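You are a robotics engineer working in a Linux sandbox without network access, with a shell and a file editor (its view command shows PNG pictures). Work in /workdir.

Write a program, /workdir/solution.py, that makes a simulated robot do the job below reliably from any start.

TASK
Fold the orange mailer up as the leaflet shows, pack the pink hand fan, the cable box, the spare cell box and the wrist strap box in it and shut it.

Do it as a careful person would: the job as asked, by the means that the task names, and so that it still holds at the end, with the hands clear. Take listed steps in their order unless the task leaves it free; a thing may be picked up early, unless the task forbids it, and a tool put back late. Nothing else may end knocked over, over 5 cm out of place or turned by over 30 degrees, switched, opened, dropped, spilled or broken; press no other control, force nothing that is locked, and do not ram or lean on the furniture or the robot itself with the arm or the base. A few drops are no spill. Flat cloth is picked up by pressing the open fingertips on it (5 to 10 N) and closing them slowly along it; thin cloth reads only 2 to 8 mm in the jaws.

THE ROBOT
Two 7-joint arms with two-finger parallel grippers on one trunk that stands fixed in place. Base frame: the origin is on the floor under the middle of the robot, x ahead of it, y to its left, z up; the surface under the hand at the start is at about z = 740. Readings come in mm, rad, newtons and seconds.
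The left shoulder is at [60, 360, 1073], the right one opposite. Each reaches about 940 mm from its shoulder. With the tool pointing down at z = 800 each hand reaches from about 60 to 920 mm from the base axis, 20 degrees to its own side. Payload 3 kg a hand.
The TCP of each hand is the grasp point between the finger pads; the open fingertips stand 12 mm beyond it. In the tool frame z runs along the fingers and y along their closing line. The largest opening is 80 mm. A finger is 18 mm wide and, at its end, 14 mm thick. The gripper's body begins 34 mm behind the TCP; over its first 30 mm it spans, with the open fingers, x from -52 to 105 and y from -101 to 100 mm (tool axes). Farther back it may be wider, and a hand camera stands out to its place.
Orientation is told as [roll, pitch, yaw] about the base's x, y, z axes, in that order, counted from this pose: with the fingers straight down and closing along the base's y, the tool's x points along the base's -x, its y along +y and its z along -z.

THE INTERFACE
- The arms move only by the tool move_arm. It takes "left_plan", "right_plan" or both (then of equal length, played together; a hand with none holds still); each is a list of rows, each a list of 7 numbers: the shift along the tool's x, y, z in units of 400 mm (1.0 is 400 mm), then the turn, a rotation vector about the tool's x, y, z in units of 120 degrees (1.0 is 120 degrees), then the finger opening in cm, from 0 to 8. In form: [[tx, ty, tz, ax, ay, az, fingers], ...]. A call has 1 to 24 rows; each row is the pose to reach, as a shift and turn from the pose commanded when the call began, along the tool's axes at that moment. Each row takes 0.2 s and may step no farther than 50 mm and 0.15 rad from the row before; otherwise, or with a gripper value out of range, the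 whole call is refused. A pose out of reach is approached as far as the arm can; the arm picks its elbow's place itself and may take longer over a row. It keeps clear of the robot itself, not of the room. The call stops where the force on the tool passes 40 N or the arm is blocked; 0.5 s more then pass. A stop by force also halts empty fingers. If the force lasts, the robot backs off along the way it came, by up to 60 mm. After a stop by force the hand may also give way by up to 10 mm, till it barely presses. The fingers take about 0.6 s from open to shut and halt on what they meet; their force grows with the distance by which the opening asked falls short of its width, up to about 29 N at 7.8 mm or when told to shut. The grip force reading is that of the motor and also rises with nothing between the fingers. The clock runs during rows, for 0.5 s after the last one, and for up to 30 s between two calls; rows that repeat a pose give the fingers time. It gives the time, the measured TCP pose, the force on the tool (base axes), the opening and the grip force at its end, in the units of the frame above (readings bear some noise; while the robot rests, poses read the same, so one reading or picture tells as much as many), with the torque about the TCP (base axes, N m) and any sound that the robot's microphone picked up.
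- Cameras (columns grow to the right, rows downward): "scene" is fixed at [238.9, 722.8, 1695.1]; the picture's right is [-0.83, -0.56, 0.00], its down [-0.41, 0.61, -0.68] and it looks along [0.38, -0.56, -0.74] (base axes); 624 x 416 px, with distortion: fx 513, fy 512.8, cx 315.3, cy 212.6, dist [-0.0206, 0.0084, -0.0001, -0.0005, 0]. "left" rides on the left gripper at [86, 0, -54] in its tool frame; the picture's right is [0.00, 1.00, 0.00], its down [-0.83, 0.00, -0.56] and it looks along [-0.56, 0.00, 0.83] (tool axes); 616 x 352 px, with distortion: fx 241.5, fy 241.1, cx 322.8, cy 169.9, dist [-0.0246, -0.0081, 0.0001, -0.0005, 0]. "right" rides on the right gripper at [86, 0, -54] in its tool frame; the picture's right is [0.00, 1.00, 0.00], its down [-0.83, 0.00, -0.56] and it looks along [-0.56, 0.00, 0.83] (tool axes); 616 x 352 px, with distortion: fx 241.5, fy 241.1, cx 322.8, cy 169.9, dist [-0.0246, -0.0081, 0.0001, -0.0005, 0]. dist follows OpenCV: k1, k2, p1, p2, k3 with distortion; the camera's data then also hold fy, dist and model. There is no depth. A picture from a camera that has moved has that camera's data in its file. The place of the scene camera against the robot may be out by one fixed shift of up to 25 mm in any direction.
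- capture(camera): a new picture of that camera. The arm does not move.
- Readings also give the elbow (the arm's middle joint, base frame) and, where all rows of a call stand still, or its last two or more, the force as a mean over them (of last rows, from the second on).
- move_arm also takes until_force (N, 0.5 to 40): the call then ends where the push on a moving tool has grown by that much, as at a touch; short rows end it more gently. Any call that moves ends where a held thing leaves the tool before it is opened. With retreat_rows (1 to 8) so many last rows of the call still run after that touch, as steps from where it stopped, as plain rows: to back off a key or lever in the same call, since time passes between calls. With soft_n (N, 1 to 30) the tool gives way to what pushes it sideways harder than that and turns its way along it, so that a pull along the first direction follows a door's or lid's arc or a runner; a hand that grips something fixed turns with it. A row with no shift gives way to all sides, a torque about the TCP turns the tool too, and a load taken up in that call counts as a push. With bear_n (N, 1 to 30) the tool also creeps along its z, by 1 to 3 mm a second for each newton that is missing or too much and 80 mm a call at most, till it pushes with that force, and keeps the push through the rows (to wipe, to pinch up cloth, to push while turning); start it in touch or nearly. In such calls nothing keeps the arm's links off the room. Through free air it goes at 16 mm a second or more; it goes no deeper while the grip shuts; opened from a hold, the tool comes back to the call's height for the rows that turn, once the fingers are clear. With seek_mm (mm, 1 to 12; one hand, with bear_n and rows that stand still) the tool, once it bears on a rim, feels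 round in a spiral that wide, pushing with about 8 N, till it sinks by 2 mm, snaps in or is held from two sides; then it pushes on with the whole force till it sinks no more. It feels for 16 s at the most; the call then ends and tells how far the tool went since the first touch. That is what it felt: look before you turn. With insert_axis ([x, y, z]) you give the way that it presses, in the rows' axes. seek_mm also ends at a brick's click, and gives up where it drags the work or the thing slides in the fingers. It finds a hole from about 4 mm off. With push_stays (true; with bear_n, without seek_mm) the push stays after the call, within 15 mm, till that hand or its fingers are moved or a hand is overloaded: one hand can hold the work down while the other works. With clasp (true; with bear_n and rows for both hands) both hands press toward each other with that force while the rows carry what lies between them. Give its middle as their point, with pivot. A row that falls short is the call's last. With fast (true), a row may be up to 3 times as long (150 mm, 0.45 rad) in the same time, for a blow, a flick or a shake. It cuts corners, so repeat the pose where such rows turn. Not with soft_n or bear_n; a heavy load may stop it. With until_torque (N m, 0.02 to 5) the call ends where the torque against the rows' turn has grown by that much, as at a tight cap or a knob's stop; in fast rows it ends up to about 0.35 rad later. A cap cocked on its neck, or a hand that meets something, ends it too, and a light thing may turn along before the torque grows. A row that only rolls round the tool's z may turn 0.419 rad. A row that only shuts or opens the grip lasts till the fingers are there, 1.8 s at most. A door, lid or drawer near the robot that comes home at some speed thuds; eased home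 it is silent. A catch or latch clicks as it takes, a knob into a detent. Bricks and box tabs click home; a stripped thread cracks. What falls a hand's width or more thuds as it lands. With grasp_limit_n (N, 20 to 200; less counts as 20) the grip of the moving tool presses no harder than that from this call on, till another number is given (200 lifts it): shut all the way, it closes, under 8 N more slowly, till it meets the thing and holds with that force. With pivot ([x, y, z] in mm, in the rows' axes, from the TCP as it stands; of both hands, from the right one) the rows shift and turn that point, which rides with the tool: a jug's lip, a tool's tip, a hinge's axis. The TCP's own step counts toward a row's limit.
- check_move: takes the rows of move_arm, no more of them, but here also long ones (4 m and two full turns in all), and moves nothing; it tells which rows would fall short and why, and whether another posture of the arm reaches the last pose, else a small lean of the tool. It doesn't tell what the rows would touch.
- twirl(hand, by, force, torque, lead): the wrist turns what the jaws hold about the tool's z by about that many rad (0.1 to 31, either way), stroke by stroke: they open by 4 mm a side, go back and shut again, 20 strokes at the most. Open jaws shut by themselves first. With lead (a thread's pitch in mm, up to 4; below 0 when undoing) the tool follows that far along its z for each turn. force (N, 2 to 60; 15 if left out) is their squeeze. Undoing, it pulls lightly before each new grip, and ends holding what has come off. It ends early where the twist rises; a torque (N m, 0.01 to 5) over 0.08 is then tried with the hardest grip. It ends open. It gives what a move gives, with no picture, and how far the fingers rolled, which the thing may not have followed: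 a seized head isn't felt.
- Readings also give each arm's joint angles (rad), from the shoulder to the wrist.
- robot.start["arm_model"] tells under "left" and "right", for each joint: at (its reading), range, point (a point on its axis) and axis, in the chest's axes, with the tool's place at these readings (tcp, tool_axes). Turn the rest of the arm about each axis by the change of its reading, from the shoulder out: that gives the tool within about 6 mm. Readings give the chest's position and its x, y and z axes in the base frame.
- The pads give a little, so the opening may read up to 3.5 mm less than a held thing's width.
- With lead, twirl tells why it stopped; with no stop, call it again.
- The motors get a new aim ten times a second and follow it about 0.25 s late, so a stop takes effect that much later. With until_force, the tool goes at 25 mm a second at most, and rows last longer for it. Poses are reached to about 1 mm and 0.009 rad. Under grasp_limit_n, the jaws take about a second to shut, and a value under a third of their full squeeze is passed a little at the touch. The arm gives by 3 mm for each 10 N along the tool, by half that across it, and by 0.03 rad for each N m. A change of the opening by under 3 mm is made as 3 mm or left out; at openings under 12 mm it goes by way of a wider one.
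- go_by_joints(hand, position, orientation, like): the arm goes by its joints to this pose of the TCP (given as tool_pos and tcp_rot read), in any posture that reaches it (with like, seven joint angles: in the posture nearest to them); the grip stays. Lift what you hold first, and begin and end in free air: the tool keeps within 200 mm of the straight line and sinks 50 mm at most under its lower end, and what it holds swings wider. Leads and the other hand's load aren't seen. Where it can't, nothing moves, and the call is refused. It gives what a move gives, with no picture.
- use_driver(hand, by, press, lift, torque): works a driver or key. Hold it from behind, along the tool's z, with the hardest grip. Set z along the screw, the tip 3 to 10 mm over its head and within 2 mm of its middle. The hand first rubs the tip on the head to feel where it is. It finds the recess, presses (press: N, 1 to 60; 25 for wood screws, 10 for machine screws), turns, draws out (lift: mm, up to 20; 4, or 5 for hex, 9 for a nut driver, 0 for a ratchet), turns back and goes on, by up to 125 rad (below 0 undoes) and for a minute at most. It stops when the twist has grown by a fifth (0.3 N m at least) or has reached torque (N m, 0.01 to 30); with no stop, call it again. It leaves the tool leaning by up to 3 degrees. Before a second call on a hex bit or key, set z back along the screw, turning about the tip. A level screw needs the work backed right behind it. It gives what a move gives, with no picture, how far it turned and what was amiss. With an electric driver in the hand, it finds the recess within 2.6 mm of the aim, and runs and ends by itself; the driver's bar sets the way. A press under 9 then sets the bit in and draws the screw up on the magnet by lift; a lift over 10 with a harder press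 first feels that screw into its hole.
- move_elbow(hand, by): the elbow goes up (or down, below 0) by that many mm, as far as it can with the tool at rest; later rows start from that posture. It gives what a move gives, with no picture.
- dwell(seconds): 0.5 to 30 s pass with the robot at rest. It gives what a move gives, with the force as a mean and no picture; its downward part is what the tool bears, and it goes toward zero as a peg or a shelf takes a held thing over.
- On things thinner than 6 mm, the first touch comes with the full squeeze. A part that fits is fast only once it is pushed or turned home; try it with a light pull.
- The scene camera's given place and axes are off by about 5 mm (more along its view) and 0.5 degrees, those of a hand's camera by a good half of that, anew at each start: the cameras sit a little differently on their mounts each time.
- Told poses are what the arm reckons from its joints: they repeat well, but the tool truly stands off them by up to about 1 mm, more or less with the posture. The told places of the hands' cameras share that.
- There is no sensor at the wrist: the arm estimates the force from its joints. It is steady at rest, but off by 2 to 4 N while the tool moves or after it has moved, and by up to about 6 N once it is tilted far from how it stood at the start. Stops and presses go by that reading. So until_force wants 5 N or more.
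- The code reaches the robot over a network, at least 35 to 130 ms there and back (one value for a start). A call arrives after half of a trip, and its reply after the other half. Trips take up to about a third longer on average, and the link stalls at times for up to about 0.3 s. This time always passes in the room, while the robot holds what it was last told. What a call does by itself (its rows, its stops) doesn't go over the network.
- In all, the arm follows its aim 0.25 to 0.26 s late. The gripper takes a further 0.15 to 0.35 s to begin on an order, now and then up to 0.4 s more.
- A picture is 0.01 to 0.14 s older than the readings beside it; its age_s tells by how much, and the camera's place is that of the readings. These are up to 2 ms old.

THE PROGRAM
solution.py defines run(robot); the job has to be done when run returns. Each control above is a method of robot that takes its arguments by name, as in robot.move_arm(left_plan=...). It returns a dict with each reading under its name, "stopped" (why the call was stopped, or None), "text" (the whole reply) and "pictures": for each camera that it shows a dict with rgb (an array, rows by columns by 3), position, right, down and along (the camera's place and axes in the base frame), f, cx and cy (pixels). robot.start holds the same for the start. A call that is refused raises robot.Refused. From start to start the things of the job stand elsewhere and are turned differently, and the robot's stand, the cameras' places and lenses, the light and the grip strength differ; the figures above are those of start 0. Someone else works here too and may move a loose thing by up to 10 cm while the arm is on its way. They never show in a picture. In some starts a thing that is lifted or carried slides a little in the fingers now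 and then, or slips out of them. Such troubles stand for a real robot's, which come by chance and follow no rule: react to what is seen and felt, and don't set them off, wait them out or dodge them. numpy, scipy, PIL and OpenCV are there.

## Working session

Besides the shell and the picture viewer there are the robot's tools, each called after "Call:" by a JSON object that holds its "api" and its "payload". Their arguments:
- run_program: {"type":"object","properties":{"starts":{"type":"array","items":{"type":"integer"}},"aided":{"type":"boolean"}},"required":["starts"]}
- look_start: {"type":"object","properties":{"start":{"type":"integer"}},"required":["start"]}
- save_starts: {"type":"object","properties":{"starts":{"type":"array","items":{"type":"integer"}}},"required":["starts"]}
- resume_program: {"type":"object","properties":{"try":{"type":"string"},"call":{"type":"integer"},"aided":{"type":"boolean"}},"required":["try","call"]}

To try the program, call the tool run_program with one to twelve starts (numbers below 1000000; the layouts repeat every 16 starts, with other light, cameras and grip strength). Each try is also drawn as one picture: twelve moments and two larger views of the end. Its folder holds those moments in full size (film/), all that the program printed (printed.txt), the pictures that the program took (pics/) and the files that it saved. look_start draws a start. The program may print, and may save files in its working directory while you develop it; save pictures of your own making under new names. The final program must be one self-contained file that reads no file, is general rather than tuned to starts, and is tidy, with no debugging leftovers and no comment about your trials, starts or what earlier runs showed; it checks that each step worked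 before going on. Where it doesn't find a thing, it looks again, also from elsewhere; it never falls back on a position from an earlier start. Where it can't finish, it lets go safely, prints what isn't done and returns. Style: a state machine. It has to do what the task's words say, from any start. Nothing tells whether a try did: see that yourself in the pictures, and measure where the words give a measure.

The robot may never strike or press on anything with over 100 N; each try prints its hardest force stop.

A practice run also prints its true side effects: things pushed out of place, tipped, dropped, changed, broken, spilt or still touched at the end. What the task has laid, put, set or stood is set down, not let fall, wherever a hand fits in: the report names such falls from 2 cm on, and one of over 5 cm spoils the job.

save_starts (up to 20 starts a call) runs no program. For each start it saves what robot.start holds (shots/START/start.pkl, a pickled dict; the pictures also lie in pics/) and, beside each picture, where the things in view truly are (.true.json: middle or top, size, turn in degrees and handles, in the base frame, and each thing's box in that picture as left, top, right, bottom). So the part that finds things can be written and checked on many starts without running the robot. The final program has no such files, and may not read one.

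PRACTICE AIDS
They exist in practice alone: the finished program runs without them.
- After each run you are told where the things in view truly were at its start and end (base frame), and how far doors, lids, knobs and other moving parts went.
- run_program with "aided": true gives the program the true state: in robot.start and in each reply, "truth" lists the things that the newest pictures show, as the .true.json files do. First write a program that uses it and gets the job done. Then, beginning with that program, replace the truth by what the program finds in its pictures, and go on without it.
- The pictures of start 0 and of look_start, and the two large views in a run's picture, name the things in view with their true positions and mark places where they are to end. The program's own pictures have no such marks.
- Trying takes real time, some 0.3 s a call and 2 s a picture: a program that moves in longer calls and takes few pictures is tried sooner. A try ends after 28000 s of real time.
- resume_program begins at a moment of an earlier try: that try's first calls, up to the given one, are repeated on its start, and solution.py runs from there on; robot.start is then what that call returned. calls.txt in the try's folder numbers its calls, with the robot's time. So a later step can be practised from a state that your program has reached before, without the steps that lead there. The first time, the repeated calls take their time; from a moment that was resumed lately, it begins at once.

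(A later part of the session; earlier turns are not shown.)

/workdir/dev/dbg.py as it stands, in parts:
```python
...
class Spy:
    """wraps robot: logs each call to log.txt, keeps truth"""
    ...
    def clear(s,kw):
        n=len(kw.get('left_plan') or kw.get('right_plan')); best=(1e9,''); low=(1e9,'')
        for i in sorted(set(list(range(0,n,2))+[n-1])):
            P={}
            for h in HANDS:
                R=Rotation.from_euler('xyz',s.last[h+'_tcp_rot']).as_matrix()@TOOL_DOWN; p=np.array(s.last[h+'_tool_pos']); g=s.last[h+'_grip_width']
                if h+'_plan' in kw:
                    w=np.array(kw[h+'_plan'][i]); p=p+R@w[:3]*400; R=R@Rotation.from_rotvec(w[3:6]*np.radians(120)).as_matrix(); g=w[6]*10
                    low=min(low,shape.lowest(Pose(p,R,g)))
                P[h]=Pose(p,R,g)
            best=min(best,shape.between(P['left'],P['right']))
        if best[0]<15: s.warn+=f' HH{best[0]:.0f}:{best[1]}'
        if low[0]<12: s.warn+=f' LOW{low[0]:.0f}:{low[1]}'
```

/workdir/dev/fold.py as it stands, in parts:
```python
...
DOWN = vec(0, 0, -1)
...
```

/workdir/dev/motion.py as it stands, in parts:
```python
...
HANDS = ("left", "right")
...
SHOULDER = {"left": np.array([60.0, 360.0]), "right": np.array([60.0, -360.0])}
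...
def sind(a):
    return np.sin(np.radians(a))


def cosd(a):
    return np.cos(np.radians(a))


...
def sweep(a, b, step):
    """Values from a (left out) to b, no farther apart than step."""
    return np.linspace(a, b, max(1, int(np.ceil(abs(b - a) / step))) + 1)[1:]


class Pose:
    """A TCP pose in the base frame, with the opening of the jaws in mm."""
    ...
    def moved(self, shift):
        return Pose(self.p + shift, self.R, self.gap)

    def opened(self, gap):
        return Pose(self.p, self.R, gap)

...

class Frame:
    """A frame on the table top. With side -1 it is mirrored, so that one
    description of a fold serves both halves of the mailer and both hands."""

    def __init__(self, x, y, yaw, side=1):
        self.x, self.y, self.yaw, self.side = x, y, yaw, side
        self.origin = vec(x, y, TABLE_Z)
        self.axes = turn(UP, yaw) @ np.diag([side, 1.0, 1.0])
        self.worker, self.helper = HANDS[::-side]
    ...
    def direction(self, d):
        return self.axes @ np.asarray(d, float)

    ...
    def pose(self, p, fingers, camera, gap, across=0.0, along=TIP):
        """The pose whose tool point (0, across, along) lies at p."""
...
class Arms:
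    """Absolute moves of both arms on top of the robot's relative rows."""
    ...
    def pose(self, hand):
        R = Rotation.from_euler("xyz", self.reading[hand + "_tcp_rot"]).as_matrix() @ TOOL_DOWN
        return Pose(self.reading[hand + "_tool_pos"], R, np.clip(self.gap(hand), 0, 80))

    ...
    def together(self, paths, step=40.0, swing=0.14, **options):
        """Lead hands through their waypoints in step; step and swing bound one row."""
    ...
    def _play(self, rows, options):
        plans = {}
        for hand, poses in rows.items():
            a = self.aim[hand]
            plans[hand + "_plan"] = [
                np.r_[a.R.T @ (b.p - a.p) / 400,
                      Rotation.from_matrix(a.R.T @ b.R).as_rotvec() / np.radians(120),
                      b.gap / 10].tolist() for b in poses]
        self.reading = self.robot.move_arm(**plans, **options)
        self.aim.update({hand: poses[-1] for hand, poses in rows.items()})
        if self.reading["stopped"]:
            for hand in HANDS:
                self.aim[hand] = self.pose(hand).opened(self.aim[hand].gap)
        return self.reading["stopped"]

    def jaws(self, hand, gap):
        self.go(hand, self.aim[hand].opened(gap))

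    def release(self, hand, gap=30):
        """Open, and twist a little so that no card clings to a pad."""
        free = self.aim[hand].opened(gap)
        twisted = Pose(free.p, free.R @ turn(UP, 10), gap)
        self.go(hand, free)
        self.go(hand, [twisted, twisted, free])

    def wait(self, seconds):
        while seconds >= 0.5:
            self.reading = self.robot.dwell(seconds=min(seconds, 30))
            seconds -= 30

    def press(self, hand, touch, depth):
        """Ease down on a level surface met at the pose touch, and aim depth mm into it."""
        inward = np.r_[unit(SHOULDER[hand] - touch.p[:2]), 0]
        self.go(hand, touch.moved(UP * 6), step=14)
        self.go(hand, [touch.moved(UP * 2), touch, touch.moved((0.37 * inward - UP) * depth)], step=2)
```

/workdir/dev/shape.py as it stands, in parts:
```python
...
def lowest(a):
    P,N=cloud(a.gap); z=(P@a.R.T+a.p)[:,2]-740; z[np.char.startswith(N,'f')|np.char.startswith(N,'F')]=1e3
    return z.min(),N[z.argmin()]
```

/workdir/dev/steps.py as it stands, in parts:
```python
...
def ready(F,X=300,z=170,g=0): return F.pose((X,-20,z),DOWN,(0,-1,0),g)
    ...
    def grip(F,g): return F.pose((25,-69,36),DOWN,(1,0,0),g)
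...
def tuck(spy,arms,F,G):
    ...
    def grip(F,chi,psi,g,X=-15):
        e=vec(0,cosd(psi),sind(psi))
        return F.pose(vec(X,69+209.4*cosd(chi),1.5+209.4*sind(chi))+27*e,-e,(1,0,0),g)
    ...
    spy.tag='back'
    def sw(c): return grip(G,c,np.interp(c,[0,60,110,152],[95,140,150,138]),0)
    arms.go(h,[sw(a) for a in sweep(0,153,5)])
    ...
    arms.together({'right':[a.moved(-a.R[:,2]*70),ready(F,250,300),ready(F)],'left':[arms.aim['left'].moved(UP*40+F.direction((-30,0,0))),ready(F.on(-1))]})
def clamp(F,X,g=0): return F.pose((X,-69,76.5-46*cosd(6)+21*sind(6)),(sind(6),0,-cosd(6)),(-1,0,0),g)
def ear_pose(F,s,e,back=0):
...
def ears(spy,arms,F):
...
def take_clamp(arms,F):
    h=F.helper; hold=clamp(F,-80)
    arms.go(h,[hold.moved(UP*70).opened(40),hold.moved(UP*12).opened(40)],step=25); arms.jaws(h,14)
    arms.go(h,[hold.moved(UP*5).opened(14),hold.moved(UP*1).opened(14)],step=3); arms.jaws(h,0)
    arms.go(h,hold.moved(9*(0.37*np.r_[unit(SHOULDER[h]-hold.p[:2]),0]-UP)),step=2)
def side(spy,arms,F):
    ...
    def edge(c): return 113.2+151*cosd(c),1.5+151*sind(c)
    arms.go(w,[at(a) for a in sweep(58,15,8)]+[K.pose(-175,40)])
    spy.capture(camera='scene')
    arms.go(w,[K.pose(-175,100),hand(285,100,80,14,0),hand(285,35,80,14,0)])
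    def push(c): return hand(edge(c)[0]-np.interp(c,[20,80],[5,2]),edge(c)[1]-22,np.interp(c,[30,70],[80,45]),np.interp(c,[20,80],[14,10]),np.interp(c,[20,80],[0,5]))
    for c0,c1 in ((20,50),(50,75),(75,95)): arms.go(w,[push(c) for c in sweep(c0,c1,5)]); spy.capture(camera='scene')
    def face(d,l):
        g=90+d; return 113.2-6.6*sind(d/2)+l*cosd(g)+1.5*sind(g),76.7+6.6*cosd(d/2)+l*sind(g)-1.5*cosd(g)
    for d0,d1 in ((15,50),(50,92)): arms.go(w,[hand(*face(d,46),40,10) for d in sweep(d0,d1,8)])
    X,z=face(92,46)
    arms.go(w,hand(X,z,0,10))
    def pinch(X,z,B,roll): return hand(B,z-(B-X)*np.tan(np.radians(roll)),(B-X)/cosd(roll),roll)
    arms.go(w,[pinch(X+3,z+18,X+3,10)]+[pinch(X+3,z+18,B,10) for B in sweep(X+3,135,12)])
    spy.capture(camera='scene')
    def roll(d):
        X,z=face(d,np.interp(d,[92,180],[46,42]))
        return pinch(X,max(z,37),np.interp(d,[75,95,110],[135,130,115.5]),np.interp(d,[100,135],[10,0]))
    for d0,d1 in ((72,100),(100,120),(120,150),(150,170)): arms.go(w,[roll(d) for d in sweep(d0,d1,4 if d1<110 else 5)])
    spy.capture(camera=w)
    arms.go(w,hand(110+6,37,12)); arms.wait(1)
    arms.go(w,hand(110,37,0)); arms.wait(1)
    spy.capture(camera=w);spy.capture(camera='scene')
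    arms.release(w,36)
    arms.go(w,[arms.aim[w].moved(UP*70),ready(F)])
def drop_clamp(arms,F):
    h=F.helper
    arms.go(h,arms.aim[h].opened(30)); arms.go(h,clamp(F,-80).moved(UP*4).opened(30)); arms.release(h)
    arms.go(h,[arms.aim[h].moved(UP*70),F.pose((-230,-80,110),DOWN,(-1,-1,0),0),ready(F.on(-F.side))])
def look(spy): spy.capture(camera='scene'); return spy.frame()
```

View /workdir/v/m.png

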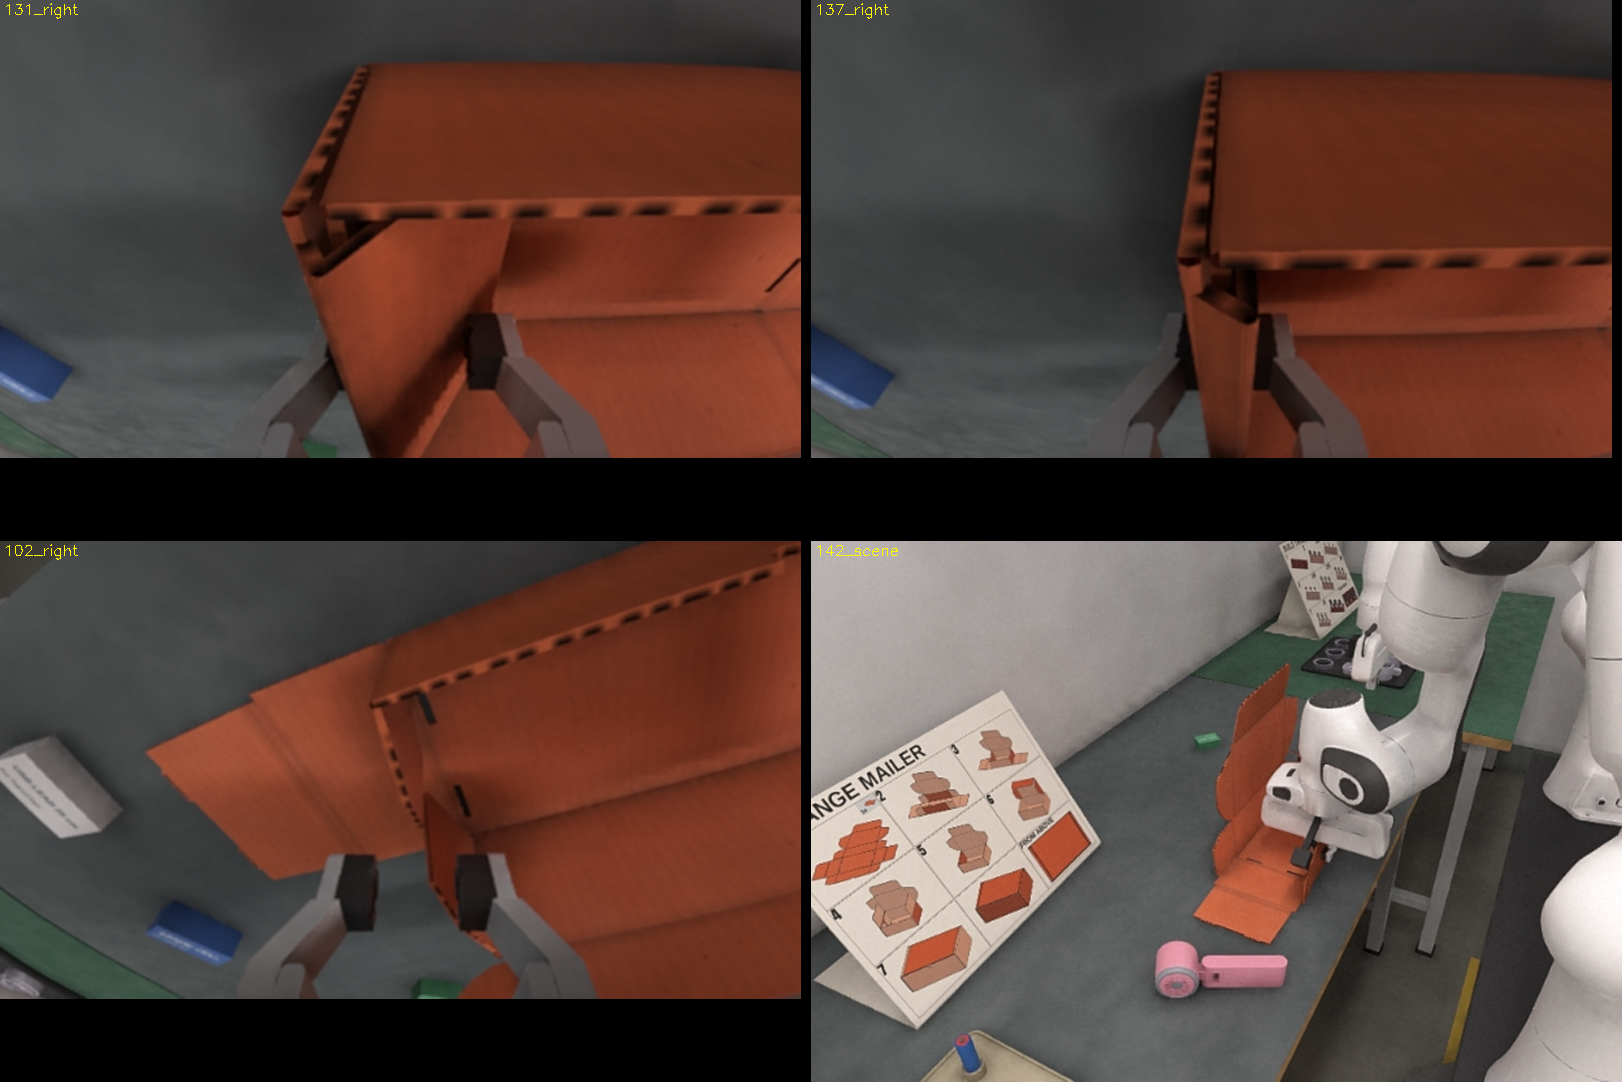

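```bash
cd /workdir; grep -n -A10 " back " runs/036_start1/log.txt | cut -c1-220; grep -n -A8 " back " runs/035_start1/log.txt | cut -c1-220; sed -n 8,20p runs/035_start1/log.txt | cut -c1-200; python3 -c "
import json
for t in json.load(open('shots/1/pics/000_scene.true.json'))['things']: print({k:v for k,v in t.items() if k not in('box',)})" | cut -c1-420 | head -30
```

```text
22:24 back r[-12.8,-63.5,206.8]F[-3,2,0]g3 M[505,7,741]-90t0 F=84 Ltop=2 lid=7 tuck=28
23-25  r[-12.2,-144.4,122.2]F[-3,6,0]g3 Lbe=-4 Lw=-5 lid=22 tuck=-21
24-27  l[-183.6,-0.5,17.1]F[4,2,29]g60 r[-12.7,-145.5,122.5]F[-4,4,0]g3 Lbe=-9 lid=20
25-28  r[-13.3,63.5,248.1]F[0,-2,3]g3 Lbe=-1 Lw=6 lid=11 tuck=18
26-29  r[-12.9,63.3,247.2]F[-1,-1,0]g30 lid=8 tuck=12
27-30  r[-13.0,63.6,247.6]F[-1,1,-1]g30 tuck=11
28-31  l[-295.6,-18.8,182.1]F[0,0,0]g0 r[304.2,-17.4,181.7]F[0,0,1]g0 M[504,9,741]-90t0 Ltop=0
29-33  l[-85.1,-69.5,57.5]F[-1,0,0]g40 B=82
30-34  l[-84.3,-71.7,57.3]F[-2,0,-1]g4 M[506,10,741]-90t0 F=87
31-35  l[-84.4,-71.2,48.9]F[-1,0,0]g4 B=81
32-36  l[-83.9,-71.7,42.0]F[-2,0,24]g4 F=85
44:48 back r[-11.1,-66.4,202.2]F[-3,1,-1]g3 M[504,13,741]-90t0 F=84 Ltop=1 lid=7 tuck=36
45-49  r[-11.2,-151.9,110.1]F[-4,3,0]g3 Lbe=-4 Lw=-4 lid=22 tuck=1
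46-51  l[-185.0,-2.2,16.7]F[2,1,26]g60 r[-11.5,-153.0,109.6]F[-3,2,-2]g3 Lbe=-8 lid=20
47-52  r[-11.7,52.1,241.1]F[-3,-1,1]g3 Lbe=-1 Lw=5 lid=10 tuck=39
48-53  r[-11.4,51.7,240.1]F[-1,-1,-1]g30 lid=8 tuck=34
49-54  r[-12.1,51.6,240.8]F[-1,0,-1]g30 
50-55  l[-298.2,-20.1,182.5]F[0,0,0]g0 r[302.5,-20.1,181.8]F[0,1,1]g0 M[503,14,741]-90t0 Ltop=0
51-57  l[-24.6,-68.6,57.2]F[0,1,0]g50 B=81
52-58  l[-24.9,-70.8,48.3]F[-1,0,0]g5 M[505,14,741]-90t0 F=87
8  r[5.6,-154.2,13.1]F[-2,-8,2]g50 
9  r[5.5,-154.0,13.1]F[-2,-11,2]g50 
10  r[5.6,-153.8,13.0]F[-2,-15,6]g50 
11  r[5.9,-152.8,16.7]F[1,-13,-1]g50 M[545,-7,741]-86t0 F=6
12  r[4.7,-34.6,46.7]F[-1,-7,10]g50 M[546,-7,741]-86t0 F=141 Lfe=-12 Rfe=-12 HH10:cam/block LOW8:cam
13  l[-15.6,47.4,17.6]F[1,4,22]g80 r[4.7,-33.9,45.8]F[-1,-5,7]g50 F=143 Lfe=-18 Rfe=-18
14  r[5.0,-105.6,68.7]F[-2,0,-2]g50 F=85 Lfe=-6 Rfe=-6 HH15:cam/block
15 handle l[-299.1,-19.1,181.9]F[1,1,-1]g0 r[25.8,-68.0,118.3]F[-1,0,0]g50 M[545,-7,741]-86t0 
16  r[25.1,-68.3,48.6]F[-1,0,0]g50 
17  r[25.8,-69.3,47.9]F[0,1,1]g3 M[546,-7,741]-86t0 F=90
18  r[25.7,-68.9,48.1]F[-1,0,0]g3 M[400,0,741]-105t0 
20  l[-199.6,0.3,64.3]F[-1,1,0]g80 
21  l[-199.7,0.5,21.3]F[1,1,0]g80 
{'name': 'orange mailer', 'centre': [543.0, -7.0, 741.0], 'size': [226.0, 138.0, 3.0], 'yaw': -86.0, 'tilt': 0, 'foot_top_z': [740.0, 743.0]}
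{'name': 'pink hand fan', 'centre': [473.0, 368.0, 765.0], 'size': [173.0, 55.0, 56.0], 'yaw': 31.0, 'tilt': 4, 'foot_top_z': [731.0, 798.0]}
{'name': 'orange mailer inside', 'top': [547.0, -7.0, 743.0], 'size': [182.0, 111.0], 'yaw': -86.0}
{'name': 'cable box', 'centre': [439.0, -328.0, 750.0], 'size': [60.0, 36.0, 20.0], 'yaw': -8.0, 'tilt': 0, 'foot_top_z': [740.0, 760.0]}
{'name': 'spare cell box', 'centre': [602.0, -362.0, 752.0], 'size': [70.0, 24.0, 24.0], 'yaw': 18.0, 'tilt': 0, 'foot_top_z': [740.0, 764.0]}
{'name': 'wrist strap box', 'centre': [810.0, -205.0, 749.0], 'size': [50.0, 34.0, 18.0], 'yaw': 50.0, 'tilt': 0, 'foot_top_z': [740.0, 758.0]}
{'name': 'orange mailer left outer wall', 'centre': [534.0, 144.0, 741.0], 'moves': 'turns', 'axis': [1.0, 0.06, 0.0], 'pivot': [536.0, 106.0, 741.0], 'now': 0.0, 'shut_open': [90.0, 0.0]}
{'name': 'orange mailer left back ear', 'centre': [639.0, 141.0, 741.0], 'handles': [[634.0, 166.0, 741.0]], 'moves': 'turns', 'axis': [1.0, 0.06, 0.0], 'pivot': [643.0, 109.0, 741.0], 'now': 0.0, 'shut_open': [90.0, 0.0]}
{'name': 'orange mailer left wall top', 'centre': [531.0, 185.0, 741.0], 'moves': 'turns', 'axis': [1.0, 0.06, 0.0], 'pivot': [531.0, 181.0, 741.0], 'now': 0.0, 'shut_open': [90.0, 0.0]}
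{'name': 'orange mailer left inner wall', 'centre': [529.0, 225.0, 741.0], 'handles': [[527.0, 254.0, 741.0]], 'moves': 'turns', 'axis': [1.0, 0.06, 0.0], 'pivot': [531.0, 188.0, 741.0], 'now': 0.0, 'shut_open': [90.0, 0.0]}
{'name': 'orange mailer left front ear', 'centre': [429.0, 128.0, 741.0], 'handles': [[432.0, 154.0, 741.0]], 'moves': 'turns', 'axis': [1.0, 0.06, 0.0], 'pivot': [429.0, 96.0, 741.0], 'now': -0.0, 'shut_open': [90.0, 0.0]}
{'name': 'orange mailer left lid wing', 'centre': [747.0, 136.0, 741.0], 'handles': [[759.0, 167.0, 741.0]], 'moves': 'turns', 'axis': [1.0, 0.06, 0.0], 'pivot': [746.0, 108.0, 741.0], 'now': 0.0, 'shut_open': [90.0, 0.0]}
{'name': 'orange mailer back wall', 'centre': [649.0, 0.0, 741.0], 'moves': 'turns', 'axis': [0.06, -1.0, 0.0], 'pivot': [612.0, -3.0, 741.0], 'now': -0.0, 'shut_open': [90.0, 0.0]}
{'name': 'orange mailer front wall', 'centre': [437.0, -13.0, 741.0], 'moves': 'turns', 'axis': [-0.06, 1.0, 0.0], 'pivot': [474.0, -11.0, 741.0], 'now': 0.0, 'shut_open': [90.0, 0.0]}
{'name': 'orange mailer lid', 'centre': [754.0, 6.0, 741.0], 'moves': 'turns', 'axis': [0.06, -1.0, 0.0], 'pivot': [687.0, 2.0, 741.0], 'now': -0.0, 'shut_open': [90.0, 0.0]}
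{'name': 'orange mailer right inner wall', 'centre': [557.0, -239.0, 741.0], 'handles': [[559.0, -268.0, 741.0]], 'moves': 'turns', 'axis': [-1.0, -0.06, 0.0], 'pivot': [555.0, -202.0, 741.0], 'now': 0.0, 'shut_open': [90.0, 0.0]}
```

```bash
cd /workdir
python3 - <<'E'
import re
s=open('dev/steps.py').read()
a=s.index("    def sw(c): return grip(G"); b=s.index("def clamp(")
s=s[:a]+'''    def sw(c): return grip(G,c,np.interp(c,[0,60,128],[95,120,86]),0)
    arms.go(h,[sw(a) for a in sweep(0,128,5)])
    spy.capture(camera='scene')
    arms.wait(3)
    arms.go(h,[grip(G,c,np.interp(c,[68,100,128],[70,98,86]),0) for c in sweep(128,68,5)])
    arms.release(h)
    a=arms.aim[h]
    def push(r,th,gap,lean): return F.pose((20,69+r*cosd(th)+1.5*sind(th),1.5+r*sind(th)-1.5*cosd(th)),(0,-sind(lean),-cosd(lean)),(1,0,0),gap,across=14+gap/2)
    arms.go(h,[a.moved(-a.R[:,2]*55),push(310,56,0,0),push(262,54,0,0)])
    spy.capture(camera='scene')
    arms.go(h,[push(np.interp(t,[60,110],[258,250]),t,np.interp(t,[70,120],[0,80]),np.interp(t,[90,125],[0,16])) for t in sweep(54,125,6)])
    arms.go(h,[push(r,125,80,16) for r in sweep(250,66,20)])
    arms.go(h,[push(66,t,80,np.interp(t,[125,150],[16,8])) for t in sweep(125,151,3)])
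    spy.capture(camera='scene')
    arms.wait(12)
    arms.go(h,[push(66,t,80,np.interp(t,[125,150],[16,8])) for t in sweep(151,125,5)]+[push(r,125,80,16) for r in sweep(66,250,25)]+[push(250,t,80,np.interp(t,[90,125],[0,16])) for t in sweep(125,78,6)])
    a=arms.aim[h]
    arms.together({'right':[a.moved(UP*60),ready(F,250,330),ready(F)],'left':[arms.aim['left'].moved(UP*40+F.direction((-30,0,0))),ready(F.on(-1))]})
'''+s[b:]
open('dev/steps.py','w').write(s)
E
cat > solution.py <<'E'
import sys
sys.path.insert(0,'/workdir/dev')
from steps import *
def run(robot):
    spy=Spy(robot); arms=Arms(spy)
    try:
        tuck(spy,arms,look(spy),Frame(505,5,-90))
        take_clamp(arms,look(spy))
        ears(spy,arms,look(spy))
        drop_clamp(arms,look(spy))
        look(spy)
    except StepFailed as e: print(e)
E
```

```text
(no output)
```

Call:
{"api": "resume_program", "payload": {"try": "035_start1", "call": 25, "aided": true}}

```text
start 1: the program ran to its end; ended at 153 s after 40 calls; force stops 1, the hardest at 49 N; side effects: none; picture: runs/040_start1/film.png
truly, at the start (base frame, mm): orange mailer middle [543.0, -7.0, 741.0], turned -86.0 degrees; pink hand fan middle [473.0, 368.0, 765.0], turned 31.0 degrees; orange mailer inside top [547.0, -7.0, 743.0], turned -86.0 degrees; cable box middle [439.0, -328.0, 750.0], turned -8.0 degrees; spare cell box middle [602.0, -362.0, 752.0], turned 18.0 degrees; wrist strap box middle [810.0, -205.0, 749.0], turned 50.0 degrees; orange mailer left outer wall middle [534.0, 144.0, 741.0], turned to 0.0 degrees (shut 90.0, open 0.0); orange mailer left back ear middle [639.0, 141.0, 741.0], turned to 0.0 degrees (shut 90.0, open 0.0); orange mailer left wall top middle [531.0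, 185.0, 741.0], turned to 0.0 degrees (shut 90.0, open 0.0); orange mailer left inner wall middle [529.0, 225.0, 741.0], turned to 0.0 degrees (shut 90.0, open 0.0); orange mailer left front ear middle [429.0, 128.0, 741.0], turned to -0.0 degrees (shut 90.0, open 0.0); orange mailer left lid wing middle [747.0, 136.0, 741.0], turned to 0.0 degrees (shut 90.0, open 0.0); orange mailer back wall middle [649.0, 0.0, 741.0], turned to -0.0 degrees (shut 90.0, open 0.0); orange mailer front wall middle [437.0, -13.0, 741.0], turned to 0.0 degrees (shut 90.0, open 0.0); orange mailer lid middle [754.0, 6.0, 741.0], turned to -0.0 degrees (shut 90.0, open 0.0); orange mailer right inner wall middle [557.0, -239.0, 741.0], turned to 0.0 degrees (shut 90.0, open 0.0)
truly, at the end (base frame, mm): orange mailer middle [504.0, 8.0, 741.0], turned -90.0 degrees; pink hand fan middle [473.0, 368.0, 765.0], turned 31.0 degrees; orange mailer inside top [508.0, 8.0, 743.0], turned -90.0 degrees; cable box middle [439.0, -328.0, 750.0], turned -8.0 degrees; orange mailer left front ear middle [428.0, 149.0, 777.0], turned to -6.2 degrees (shut 90.0, open 0.0); orange mailer left inner wall middle [504.0, 240.0, 742.0], turned to 0.0 degrees (shut 90.0, open 0.0); orange mailer left wall top middle [504.0, 199.0, 742.0], turned to 0.0 degrees (shut 90.0, open 0.0); orange mailer left outer wall middle [504.0, 159.0, 742.0], turned to 0.0 degrees (shut 90.0, open 0.0); orange mailer tuck flap middle [688.0, 8.0, 956.0], turned to 1.8 degrees (shut 90.0, open 0.0); orange mailer left back ear middle [591.0, 149.0, 773.0], turned to 0.3 degrees (shut 90.0, open 0.0); orange mailer front wall middle [431.0, 8.0, 779.0], turned to 83.8 degrees (shut 90.0, open 0.0); orange mailer lid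 middle [641.0, 8.0, 867.0], turned to 0.7 degrees (shut 90.0, open 0.0); orange mailer left lid wing middle [641.0, 138.0, 868.0], turned to 1.1 degrees (shut 90.0, open 0.0); orange mailer right lid wing middle [642.0, -123.0, 867.0], turned to 0.0 degrees (shut 90.0, open 0.0); orange mailer back wall middle [592.0, 8.0, 774.0], turned to 61.1 degrees (shut 90.0, open 0.0); orange mailer right front ear middle [428.0, -134.0, 777.0], turned to -6.2 degrees (shut 90.0, open 0.0)
truly, parts that move: orange mailer left outer wall turns from 90 (shut) to 0 (open) degrees: 0 at the start, -0.3 to 0.1 on the way, 0 at the end; orange mailer left back ear turns from 90 (shut) to 0 (open) degrees: 0 at the start, 0 to 0.3 on the way, 0.3 at the end; orange mailer left wall top turns from 90 (shut) to 0 (open) degrees: 0 at the start, 0 to 0.9 on the way, 0 at the end; orange mailer left inner wall turns from 90 (shut) to 0 (open) degrees: 0 at the start, 0 to 0.1 on the way, 0 at the end; orange mailer left front ear turns from 90 (shut) to 0 (open) degrees: -0 at the start, -6.2 to -0 on the way, -6.2 at the end; orange mailer left lid wing turns from 90 (shut) to 0 (open) degrees: 0 at the start, -5.7 to 1.1 on the way, 1.1 at the end; orange mailer back wall turns from 90 (shut) to 0 (open) degrees: -0 at the start, -0.1 to 123.9 on the way, 61.1 at the end; orange mailer front wall turns from 90 (shut) to 0 (open) degrees: 0 at the start, 0 to 84.9 on the way, 83.8 at the end
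stopped in row 7 (left hand): the force on the tool passed its limit at 49 N (the readings are from after the stop); the commanded pose is now the measured one
```

```bash
cd /workdir; dev/l 42 | cut -c1-200
```

```text
runs/040_start1
0  l[-199.8,0.2,115.3]F[1,1,-1]g80 r[25.7,-69.7,120.2]F[0,1,0]g30 M[400,0,741]-105t0 F=85 Lfe=-6 Rfe=-6
2  l[-19.9,187.2,96.5]F[-1,1,-1]g80 r[19.3,364.2,51.3]F[-2,0,1]g50 
3  l[-20.3,187.4,23.3]F[-1,1,0]g80 
4  l[-20.0,187.1,17.3]F[0,5,20]g80  LOW10:cam
5 tuck r[18.4,364.8,18.5]F[-1,-1,1]g50 
6  r[18.2,364.6,12.3]F[0,0,3]g50 
7  r[18.3,357.9,13.7]F[-3,8,0]g50 tuck=1
8  r[18.6,357.5,13.8]F[-4,11,0]g50 
9  r[18.4,357.3,13.5]F[-3,12,0]g50 
10  r[16.3,357.3,17.9]F[0,14,0]g50 M[399,2,741]-106t0 tuck=8
11  r[15.6,268.0,56.6]F[-1,4,2]g50 tuck=119
12  l[-21.3,186.9,17.3]F[-2,0,24]g80 r[15.6,268.4,56.8]F[-1,4,2]g50 
13  r[14.3,328.1,53.7]F[0,1,0]g50 tuck=66
15  l[-300.0,0.1,162.0]F[0,1,0]g80 r[-16.5,285.6,109.8]F[0,2,1]g50 
16  r[-16.3,286.1,39.7]F[-1,0,1]g50 
17  r[-15.0,285.5,39.9]F[0,0,2]g3 M[400,3,741]-106t0 tuck=80
18  r[-14.6,275.4,40.8]F[-1,-1,1]g3 M[505,6,741]-90t0 F=84 tuck=94
20  l[-185.8,0.0,67.1]F[-1,0,-1]g60 
21  l[-185.6,0.2,23.4]F[1,1,0]g60 
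22  l[-185.2,-0.5,17.0]F[5,5,28]g59 
23 back r[-13.7,-30.3,225.8]F[0,3,0]g3 B=114 lid=7 tuck=-29
24  r[-13.7,-56.8,206.2]F[0,3,2]g3 B=124 Lw=-6 tuck=-43
26  l[-185.5,-1.8,16.5]F[4,1,28]g60 r[-13.7,-56.5,206.2]F[-2,3,2]g3 
27  r[-13.9,161.1,232.8]F[2,0,0]g3 B=67 Lw=1 lid=1 tuck=1
28  r[-14.0,161.5,232.3]F[0,0,1]g30 B=64
29  r[-14.1,161.5,232.6]F[-1,1,0]g30 
30  r[-13.7,173.0,267.1]F[0,1,0]g30  !right hand out of reach,approached as far as the arm can: row 2 (row 2: the arm is stretched; short by 19.0 mm and 0.0 rad)
32  r[-13.2,-75.0,334.7]F[1,1,1]g79 B=61
33  r[-13.9,-26.7,156.9]F[1,2,2]g79 
34  r[-13.8,-50.8,150.9]F[0,1,0]g79 
36  l[-185.6,-1.8,16.5]F[3,1,27]g60 r[-13.7,-50.7,150.8]F[0,1,0]g79 
37  r[-13.8,125.7,318.6]F[2,0,0]g79 
38  l[-215.0,-2.9,45.5]F[0,1,0]g60 r[-11.3,142.9,362.5]F[0,0,1]g79 M[504,8,741]-90t0  !right hand out of reach,approached as far as the arm can: row 2 (row 2: the arm is stretched; short by 13.0 mm an
40  l[-223.4,-88.4,21.7]F[-3,-2,9]g40  LOW-96:body !stops so far: 1,the hardest at 49 N  !stopped in row 7 (left hand): the force on the tool passed its limit at 49 N (the readings are from after the 
```

```bash
cd /workdir; python3 - <<'E'
s=open('dev/motion.py').read()
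s=s.replace('''        if self.reading["stopped"]:
            for hand in HANDS:
                self.aim[hand] = self.pose(hand).opened(self.aim[hand].gap)
        return self.reading["stopped"]
''','''        if self.reading["stopped"]:
            self._settle(HANDS)
            return self.reading["stopped"]
        short = re.findall(r"(left|right) hand out of reach\\D*(\\d+)", self.reading["text"])
        if short:
            self.aim.update({hand: poses[int(short[0][1]) - 1] for hand, poses in rows.items()})
            self._settle([hand for hand, _ in short])
            return "a pose was out of reach"

    def _settle(self, hands):
        for hand in hands:
            self.aim[hand] = self.pose(hand).opened(self.aim[hand].gap)
''')
s=s.replace('''class Frame:''','''def spare_reach(hand, pose):
    """How much farther, in mm, the arm could stretch at this pose."""
    wrist = pose.p - 210 * pose.R[:, 2] - np.r_[SHOULDER[hand], 1073.0]
    along = wrist @ pose.R[:, 2]
    return 715 - np.hypot(np.sqrt(wrist @ wrist - along ** 2) - 88, along)


class Frame:''')
open('dev/motion.py','w').write(s)
s=open('dev/dbg.py').read()
s=s.replace("                    low=min(low,shape.lowest(Pose(p,R,g)))","                    low=min(low,shape.lowest(Pose(p,R,g))); sp=min(sp,spare_reach(h,Pose(p,R,g)))")
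s=s.replace("best=(1e9,''); low=(1e9,'')","best=(1e9,''); low=(1e9,''); sp=1e9")
s+="        if sp<25: s.warn+=f' REACH{sp:.0f}'\n"
open('dev/dbg.py','w').write(s)
s=open('dev/steps.py').read()
s=s.replace("    arms.release(h)\n    a=arms.aim[h]\n    def push","    arms.release(h,50)\n    a=arms.aim[h]\n    def push")
s=s.replace("F.pose((20,69+r*cosd(th)","F.pose((45,69+r*cosd(th)")
s=s.replace("[a.moved(-a.R[:,2]*55),push(310,56,0,0),push(262,54,0,0)]","[F.pose((0,69+295*cosd(63),295*sind(63)),DOWN,(1,0,0),50),push(305,57.5,0,0),push(270,55,0,0)]")
s=s.replace("np.interp(t,[60,110],[258,250]),t,np.interp(t,[70,120],[0,80]),np.interp(t,[90,125],[0,16])) for t in sweep(54,125,6)","np.interp(t,[60,110],[258,250]),t,np.interp(t,[70,120],[0,80]),np.interp(t,[60,125],[0,16])) for t in sweep(55,125,6)")
open('dev/steps.py','w').write(s)
E
tail -3 dev/dbg.py; grep -n "^ *2[5-9]\|^ *5[0-5]" runs/040_start1/calls.txt | head -20
```

```text
        if best[0]<15: s.warn+=f' HH{best[0]:.0f}:{best[1]}'
        if low[0]<12: s.warn+=f' LOW{low[0]:.0f}:{low[1]}'
        if sp<25: s.warn+=f' REACH{sp:.0f}'
25:25 59.0 s move_arm
26:26 59.1 s capture
27:27 64.4 s move_arm
28:28 66.2 s move_arm
29:29 68.9 s move_arm
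50:50 112.0 s capture
51:51 115.7 s dwell
52:52 118.9 s move_arm
53:53 120.2 s move_arm
54:54 121.8 s move_arm
55:55 123.1 s move_arm
```

Call:
{"api": "resume_program", "payload": {"try": "035_start1", "call": 25, "aided": true}}

```text
start 1: the program ran to its end; ended at 212 s after 65 calls; force stops 0; side effects: none; picture: runs/041_start1/film.png
truly, at the start (base frame, mm): orange mailer middle [543.0, -7.0, 741.0], turned -86.0 degrees; pink hand fan middle [473.0, 368.0, 765.0], turned 31.0 degrees; orange mailer inside top [547.0, -7.0, 743.0], turned -86.0 degrees; cable box middle [439.0, -328.0, 750.0], turned -8.0 degrees; spare cell box middle [602.0, -362.0, 752.0], turned 18.0 degrees; wrist strap box middle [810.0, -205.0, 749.0], turned 50.0 degrees; orange mailer left outer wall middle [534.0, 144.0, 741.0], turned to 0.0 degrees (shut 90.0, open 0.0); orange mailer left back ear middle [639.0, 141.0, 741.0], turned to 0.0 degrees (shut 90.0, open 0.0); orange mailer left wall top middle [531.0, 185.0, 741.0], turned to 0.0 degrees (shut 90.0, open 0.0); orange mailer left inner wall middle [529.0, 225.0, 741.0], turned to 0.0 degrees (shut 90.0, open 0.0); orange mailer left front ear middle [429.0, 128.0, 741.0], turned to -0.0 degrees (shut 90.0, open 0.0); orange mailer left lid wing middle [747.0, 136.0, 741.0], turned to 0.0 degrees (shut 90.0, open 0.0); orange mailer back wall middle [649.0, 0.0, 741.0], turned to -0.0 degrees (shut 90.0, open 0.0); orange mailer front wall middle [437.0, -13.0, 741.0], turned to 0.0 degrees (shut 90.0, open 0.0); orange mailer lid middle [754.0, 6.0, 741.0], turned to -0.0 degrees (shut 90.0, open 0.0); orange mailer right inner wall middle [557.0, -239.0, 741.0], turned to 0.0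 degrees (shut 90.0, open 0.0)
truly, at the end (base frame, mm): orange mailer middle [504.0, 9.0, 741.0], turned -90.0 degrees; pink hand fan middle [473.0, 368.0, 765.0], turned 31.0 degrees; orange mailer inside top [508.0, 9.0, 743.0], turned -90.0 degrees; cable box middle [439.0, -328.0, 750.0], turned -8.0 degrees; spare cell box middle [602.0, -362.0, 752.0], turned 18.0 degrees; wrist strap box middle [810.0, -205.0, 749.0], turned 50.0 degrees; orange mailer right inner wall middle [503.0, -224.0, 742.0], turned to 0.0 degrees (shut 90.0, open 0.0); orange mailer left inner wall middle [504.0, 241.0, 742.0], turned to 0.0 degrees (shut 90.0, open 0.0); orange mailer right lid wing middle [595.0, -122.0, 883.0], turned to 0.0 degrees (shut 90.0, open 0.0); orange mailer left lid wing middle [596.0, 139.0, 883.0], turned to -2.5 degrees (shut 90.0, open 0.0); orange mailer right wall top middle [503.0, -183.0, 742.0], turned to -0.0 degrees (shut 90.0, open 0.0); orange mailer left wall top middle [504.0, 200.0, 742.0], turned to 0.5 degrees (shut 90.0, open 0.0); orange mailer left front ear middle [428.0, 150.0, 777.0], turned to -6.1 degrees (shut 90.0, open 0.0); orange mailer right front ear middle [462.0, -107.0, 780.0], turned to 80.1 degrees (shut 90.0, open 0.0); orange mailer right outer wall middle [503.0, -142.0, 742.0], turned to 0.0 degrees (shut 90.0, open 0.0); orange mailer left outer wall middle [504.0, 160.0, 742.0], turned to 0.0 degrees (shut 90.0, open 0.0)
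truly, parts that move: orange mailer left outer wall turns from 90 (shut) to 0 (open) degrees: 0 at the start, -0.2 to 0.1 on the way, 0 at the end; orange mailer left back ear turns from 90 (shut) to 0 (open) degrees: 0 at the start, -23.7 to 0.1 on the way, -10.6 at the end; orange mailer left wall top turns from 90 (shut) to 0 (open) degrees: 0 at the start, 0 to 0.7 on the way, 0.5 at the end; orange mailer left inner wall turns from 90 (shut) to 0 (open) degrees: 0 at the start, 0 to 0.1 on the way, 0 at the end; orange mailer left front ear turns from 90 (shut) to 0 (open) degrees: -0 at the start, -6.2 to -0 on the way, -6.1 at the end; orange mailer left lid wing turns from 90 (shut) to 0 (open) degrees: 0 at the start, -9.5 to 1.3 on the way, -2.5 at the end; orange mailer back wall turns from 90 (shut) to 0 (open) degrees: -0 at the start, -0.1 to 146.1 on the way, 80.6 at the end; orange mailer front wall turns from 90 (shut) to 0 (open) degrees: 0 at the start, 0 to 89.7 on the way, 85.3 at the end
```

```bash
cd /workdir; dev/l 200 | sed -n '26,$p' | cut -c1-200
```

```text
28  r[-14.3,162.0,232.0]F[0,1,1]g50 B=62 REACH11
29  r[-14.2,162.2,232.5]F[-1,1,0]g50  REACH10
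30  r[45.2,241.1,235.6]F[0,1,0]g0  REACH21
32  r[45.3,-16.2,203.6]F[1,2,1]g79 B=120 Lw=0 lid=5 tuck=4
33  r[44.9,90.0,53.9]F[-1,2,4]g79 B=123 Lw=-1 lid=0
34  r[45.2,73.6,46.9]F[1,7,14]g78 B=141 Lbe=-7 Lw=-10 Rbe=-6 lid=-1
35  cap Lbe=-8 Rbe=-8
36  l[-185.7,0.2,16.9]F[3,1,29]g60 r[44.8,70.4,43.0]F[0,3,7]g78 B=146 Lbe=-24 Lw=-5 Rbe=-24
37  r[44.9,178.1,257.7]F[0,0,0]g79 B=138 Lbe=-11 Lw=0 lid=1
38  l[-297.8,-19.3,182.1]F[-1,1,0]g0 r[302.2,-17.4,181.8]F[-2,0,2]g0 M[504,8,741]-90t0 Lw=-2
39  cap Rbe=-11
40  l[-81.5,-69.6,56.4]F[0,0,0]g40 B=85
41  l[-81.5,-69.8,56.4]F[0,0,0]g14 
42  l[-80.9,-68.9,46.0]F[0,0,0]g14 
43  l[-80.9,-69.0,45.9]F[0,0,0]g3 B=84 F=90
44  l[-81.2,-69.2,45.9]F[2,-1,23]g3 
46 ear r[171.7,53.5,52.3]F[0,0,0]g80 
47  r[63.6,24.3,54.7]F[1,0,0]g20 B=83 Rbe=137
48  l[-81.4,-69.5,44.6]F[2,-1,21]g3 r[63.6,24.3,54.9]F[0,0,0]g20 
49  r[109.9,10.5,53.3]F[-2,0,0]g44 B=81 Rbe=79
50  r[110.3,10.4,98.3]F[-2,0,0]g44 
52 ear r[160.9,-67.5,53.9]F[0,0,0]g36 
53  r[63.6,-24.4,55.2]F[0,2,0]g20 Rfe=139 HH8:block/body
54  l[-81.5,-69.7,43.8]F[1,0,18]g3 r[63.7,-24.4,55.1]F[0,1,1]g20 Rfe=138
55  r[117.8,-14.0,53.3]F[-1,1,1]g27 Rfe=80
56  r[117.9,-14.9,99.0]F[-1,1,-1]g27 
58  r[298.9,-19.2,181.3]F[0,0,0]g0 
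60  l[-80.9,-69.8,43.4]F[0,0,0]g30 M[504,9,741]-90t0 F=85
61  l[-80.5,-69.6,48.7]F[0,0,0]g30 
62  l[-80.5,-69.5,48.7]F[0,0,0]g30 
63  l[-80.6,-69.5,48.5]F[0,0,0]g30 
64  l[-299.1,-19.3,182.7]F[0,0,-1]g0 
```

```bash
cd /workdir; python3 - <<'E'
s=open('dev/steps.py').read()
a=s.index("    for d0,d1 in ((15,50),(50,92))"); b=s.index("    arms.release(w,36)")
s=s[:a]+'''    for d0,d1 in ((15,50),(50,70),(70,88)): arms.go(w,[hand(*face(d,44),34,10) for d in sweep(d0,d1,8)])
    X,z=face(88,44)
    arms.go(w,hand(X,z,0,10))
    def pinch(X,z,B,roll): return hand(B,z-(B-X)*np.tan(np.radians(roll)),(B-X)/cosd(roll),roll)
    arms.go(w,[pinch(X+3,z+16,X+3,10)]+[pinch(np.interp(B,[X+3,134],[X+3,57]),z+16,B,10) for B in sweep(X+3,134,12)])
    spy.capture(camera='scene')
    def roll(d):
        X,z=face(d,min(np.interp(d,[80,130],[52,62]),43/max(sind(d-90),0.1)))
        return pinch(X,z-np.interp(d,[130,145],[0,2]),np.interp(d,[78,95,110],[134,130,115.5]),np.interp(d,[100,135],[10,0]))
    for d0,d1 in ((76,100),(100,120),(120,136),(136,150),(150,165)): arms.go(w,[roll(d) for d in sweep(d0,d1,4 if d1<125 else 2.5)])
    spy.capture(camera=w)
    arms.go(w,hand(115.5,31,11)); arms.go(w,hand(114.7,27,7.5),step=1); arms.wait(1)
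    spy.capture(camera=w);spy.capture(camera='scene')
    arms.go(w,hand(114.7,40,7.5).opened(36),step=5)
'''+s[b:]
open('dev/steps.py','w').write(s)
E
cat > solution.py <<'E'
import sys
sys.path.insert(0,'/workdir/dev')
from steps import *
def run(robot):
    spy=Spy(robot); arms=Arms(spy)
    try:
        for sd in (1,-1):
            take_clamp(arms,look(spy).on(sd))
            if sd<0: ears(spy,arms,look(spy).on(sd))
            side(spy,arms,look(spy).on(sd))
            drop_clamp(arms,look(spy).on(sd))
        look(spy)
    except StepFailed as e: print(e)
E
```

```text
(no output)
```

Call:
{"api": "resume_program", "payload": {"try": "041_start1", "call": 89, "aided": true}}

```text
start 1: the program ran to its end; ended at 304 s after 59 calls; force stops 1, the hardest at 42 N; side effects: sample box front is still touched; sample box right inner is still touched; picture: runs/042_start1/film.png
truly, at the start (base frame, mm): orange mailer middle [543.0, -7.0, 741.0], turned -86.0 degrees; pink hand fan middle [473.0, 368.0, 765.0], turned 31.0 degrees; orange mailer inside top [547.0, -7.0, 743.0], turned -86.0 degrees; cable box middle [439.0, -328.0, 750.0], turned -8.0 degrees; spare cell box middle [602.0, -362.0, 752.0], turned 18.0 degrees; wrist strap box middle [810.0, -205.0, 749.0], turned 50.0 degrees; orange mailer left outer wall middle [534.0, 144.0, 741.0], turned to 0.0 degrees (shut 90.0, open 0.0); orange mailer left back ear middle [639.0, 141.0, 741.0], turned to 0.0 degrees (shut 90.0, open 0.0); orange mailer left wall top middle [531.0, 185.0, 741.0], turned to 0.0 degrees (shut 90.0, open 0.0); orange mailer left inner wall middle [529.0, 225.0, 741.0], turned to 0.0 degrees (shut 90.0, open 0.0); orange mailer left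 front ear middle [429.0, 128.0, 741.0], turned to -0.0 degrees (shut 90.0, open 0.0); orange mailer left lid wing middle [747.0, 136.0, 741.0], turned to 0.0 degrees (shut 90.0, open 0.0); orange mailer back wall middle [649.0, 0.0, 741.0], turned to -0.0 degrees (shut 90.0, open 0.0); orange mailer front wall middle [437.0, -13.0, 741.0], turned to 0.0 degrees (shut 90.0, open 0.0); orange mailer lid middle [754.0, 6.0, 741.0], turned to -0.0 degrees (shut 90.0, open 0.0); orange mailer right inner wall middle [557.0, -239.0, 741.0], turned to 0.0 degrees (shut 90.0, open 0.0)
truly, at the end (base frame, mm): orange mailer middle [504.0, 10.0, 742.0], turned -90.0 degrees; pink hand fan middle [473.0, 368.0, 765.0], turned 31.0 degrees; orange mailer inside top [508.0, 10.0, 743.0], turned -90.0 degrees; orange mailer right front ear middle [466.0, -102.0, 779.0], turned to 85.4 degrees (shut 90.0, open 0.0); orange mailer front wall middle [434.0, 10.0, 779.0], turned to 88.4 degrees (shut 90.0, open 0.0); orange mailer right inner wall middle [504.0, -121.0, 813.0], turned to 79.5 degrees (shut 90.0, open 0.0); orange mailer right outer wall middle [504.0, -129.0, 769.0], turned to 45.7 degrees (shut 90.0, open 0.0); orange mailer right wall top middle [505.0, -156.0, 799.0], turned to 37.4 degrees (shut 90.0, open 0.0); orange mailer right back ear middle [547.0, -104.0, 781.0], turned to 81.9 degrees (shut 90.0, open 0.0); orange mailer back wall middle [577.0, 11.0, 779.0], turned to 83.0 degrees (shut 90.0, open 0.0); orange mailer left inner wall middle [503.0, 242.0, 742.0], turned to 0.0 degrees (shut 90.0, open 0.0); orange mailer lid middle [590.0, 11.0, 883.0], turned to 0.5 degrees (shut 90.0, open 0.0); orange mailer left lid wing middle [591.0, 141.0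, 884.0], turned to -2.5 degrees (shut 90.0, open 0.0); orange mailer left wall top middle [503.0, 202.0, 742.0], turned to 0.4 degrees (shut 90.0, open 0.0); orange mailer left front ear middle [430.0, 151.0, 778.0], turned to -6.1 degrees (shut 90.0, open 0.0); orange mailer left outer wall middle [503.0, 161.0, 742.0], turned to 0.1 degrees (shut 90.0, open 0.0)
truly, parts that move: orange mailer left outer wall turns from 90 (shut) to 0 (open) degrees: 0 at the start, -0.2 to 0.2 on the way, 0.1 at the end; orange mailer left back ear turns from 90 (shut) to 0 (open) degrees: 0 at the start, -23.7 to 0.1 on the way, -10.6 at the end; orange mailer left wall top turns from 90 (shut) to 0 (open) degrees: 0 at the start, 0 to 0.7 on the way, 0.4 at the end; orange mailer left inner wall turns from 90 (shut) to 0 (open) degrees: 0 at the start, 0 to 0.1 on the way, 0 at the end; orange mailer left front ear turns from 90 (shut) to 0 (open) degrees: -0 at the start, -6.2 to -0 on the way, -6.1 at the end; orange mailer left lid wing turns from 90 (shut) to 0 (open) degrees: 0 at the start, -9.5 to 1.3 on the way, -2.5 at the end; orange mailer back wall turns from 90 (shut) to 0 (open) degrees: -0 at the start, -0.1 to 146.1 on the way, 83 at the end; orange mailer front wall turns from 90 (shut) to 0 (open) degrees: 0 at the start, 0 to 89.9 on the way, 88.4 at the end
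stopped in row 6 (right hand): the force on the tool passed its limit at 42 N (the readings are from after the stop); the commanded pose is now the measured one
```

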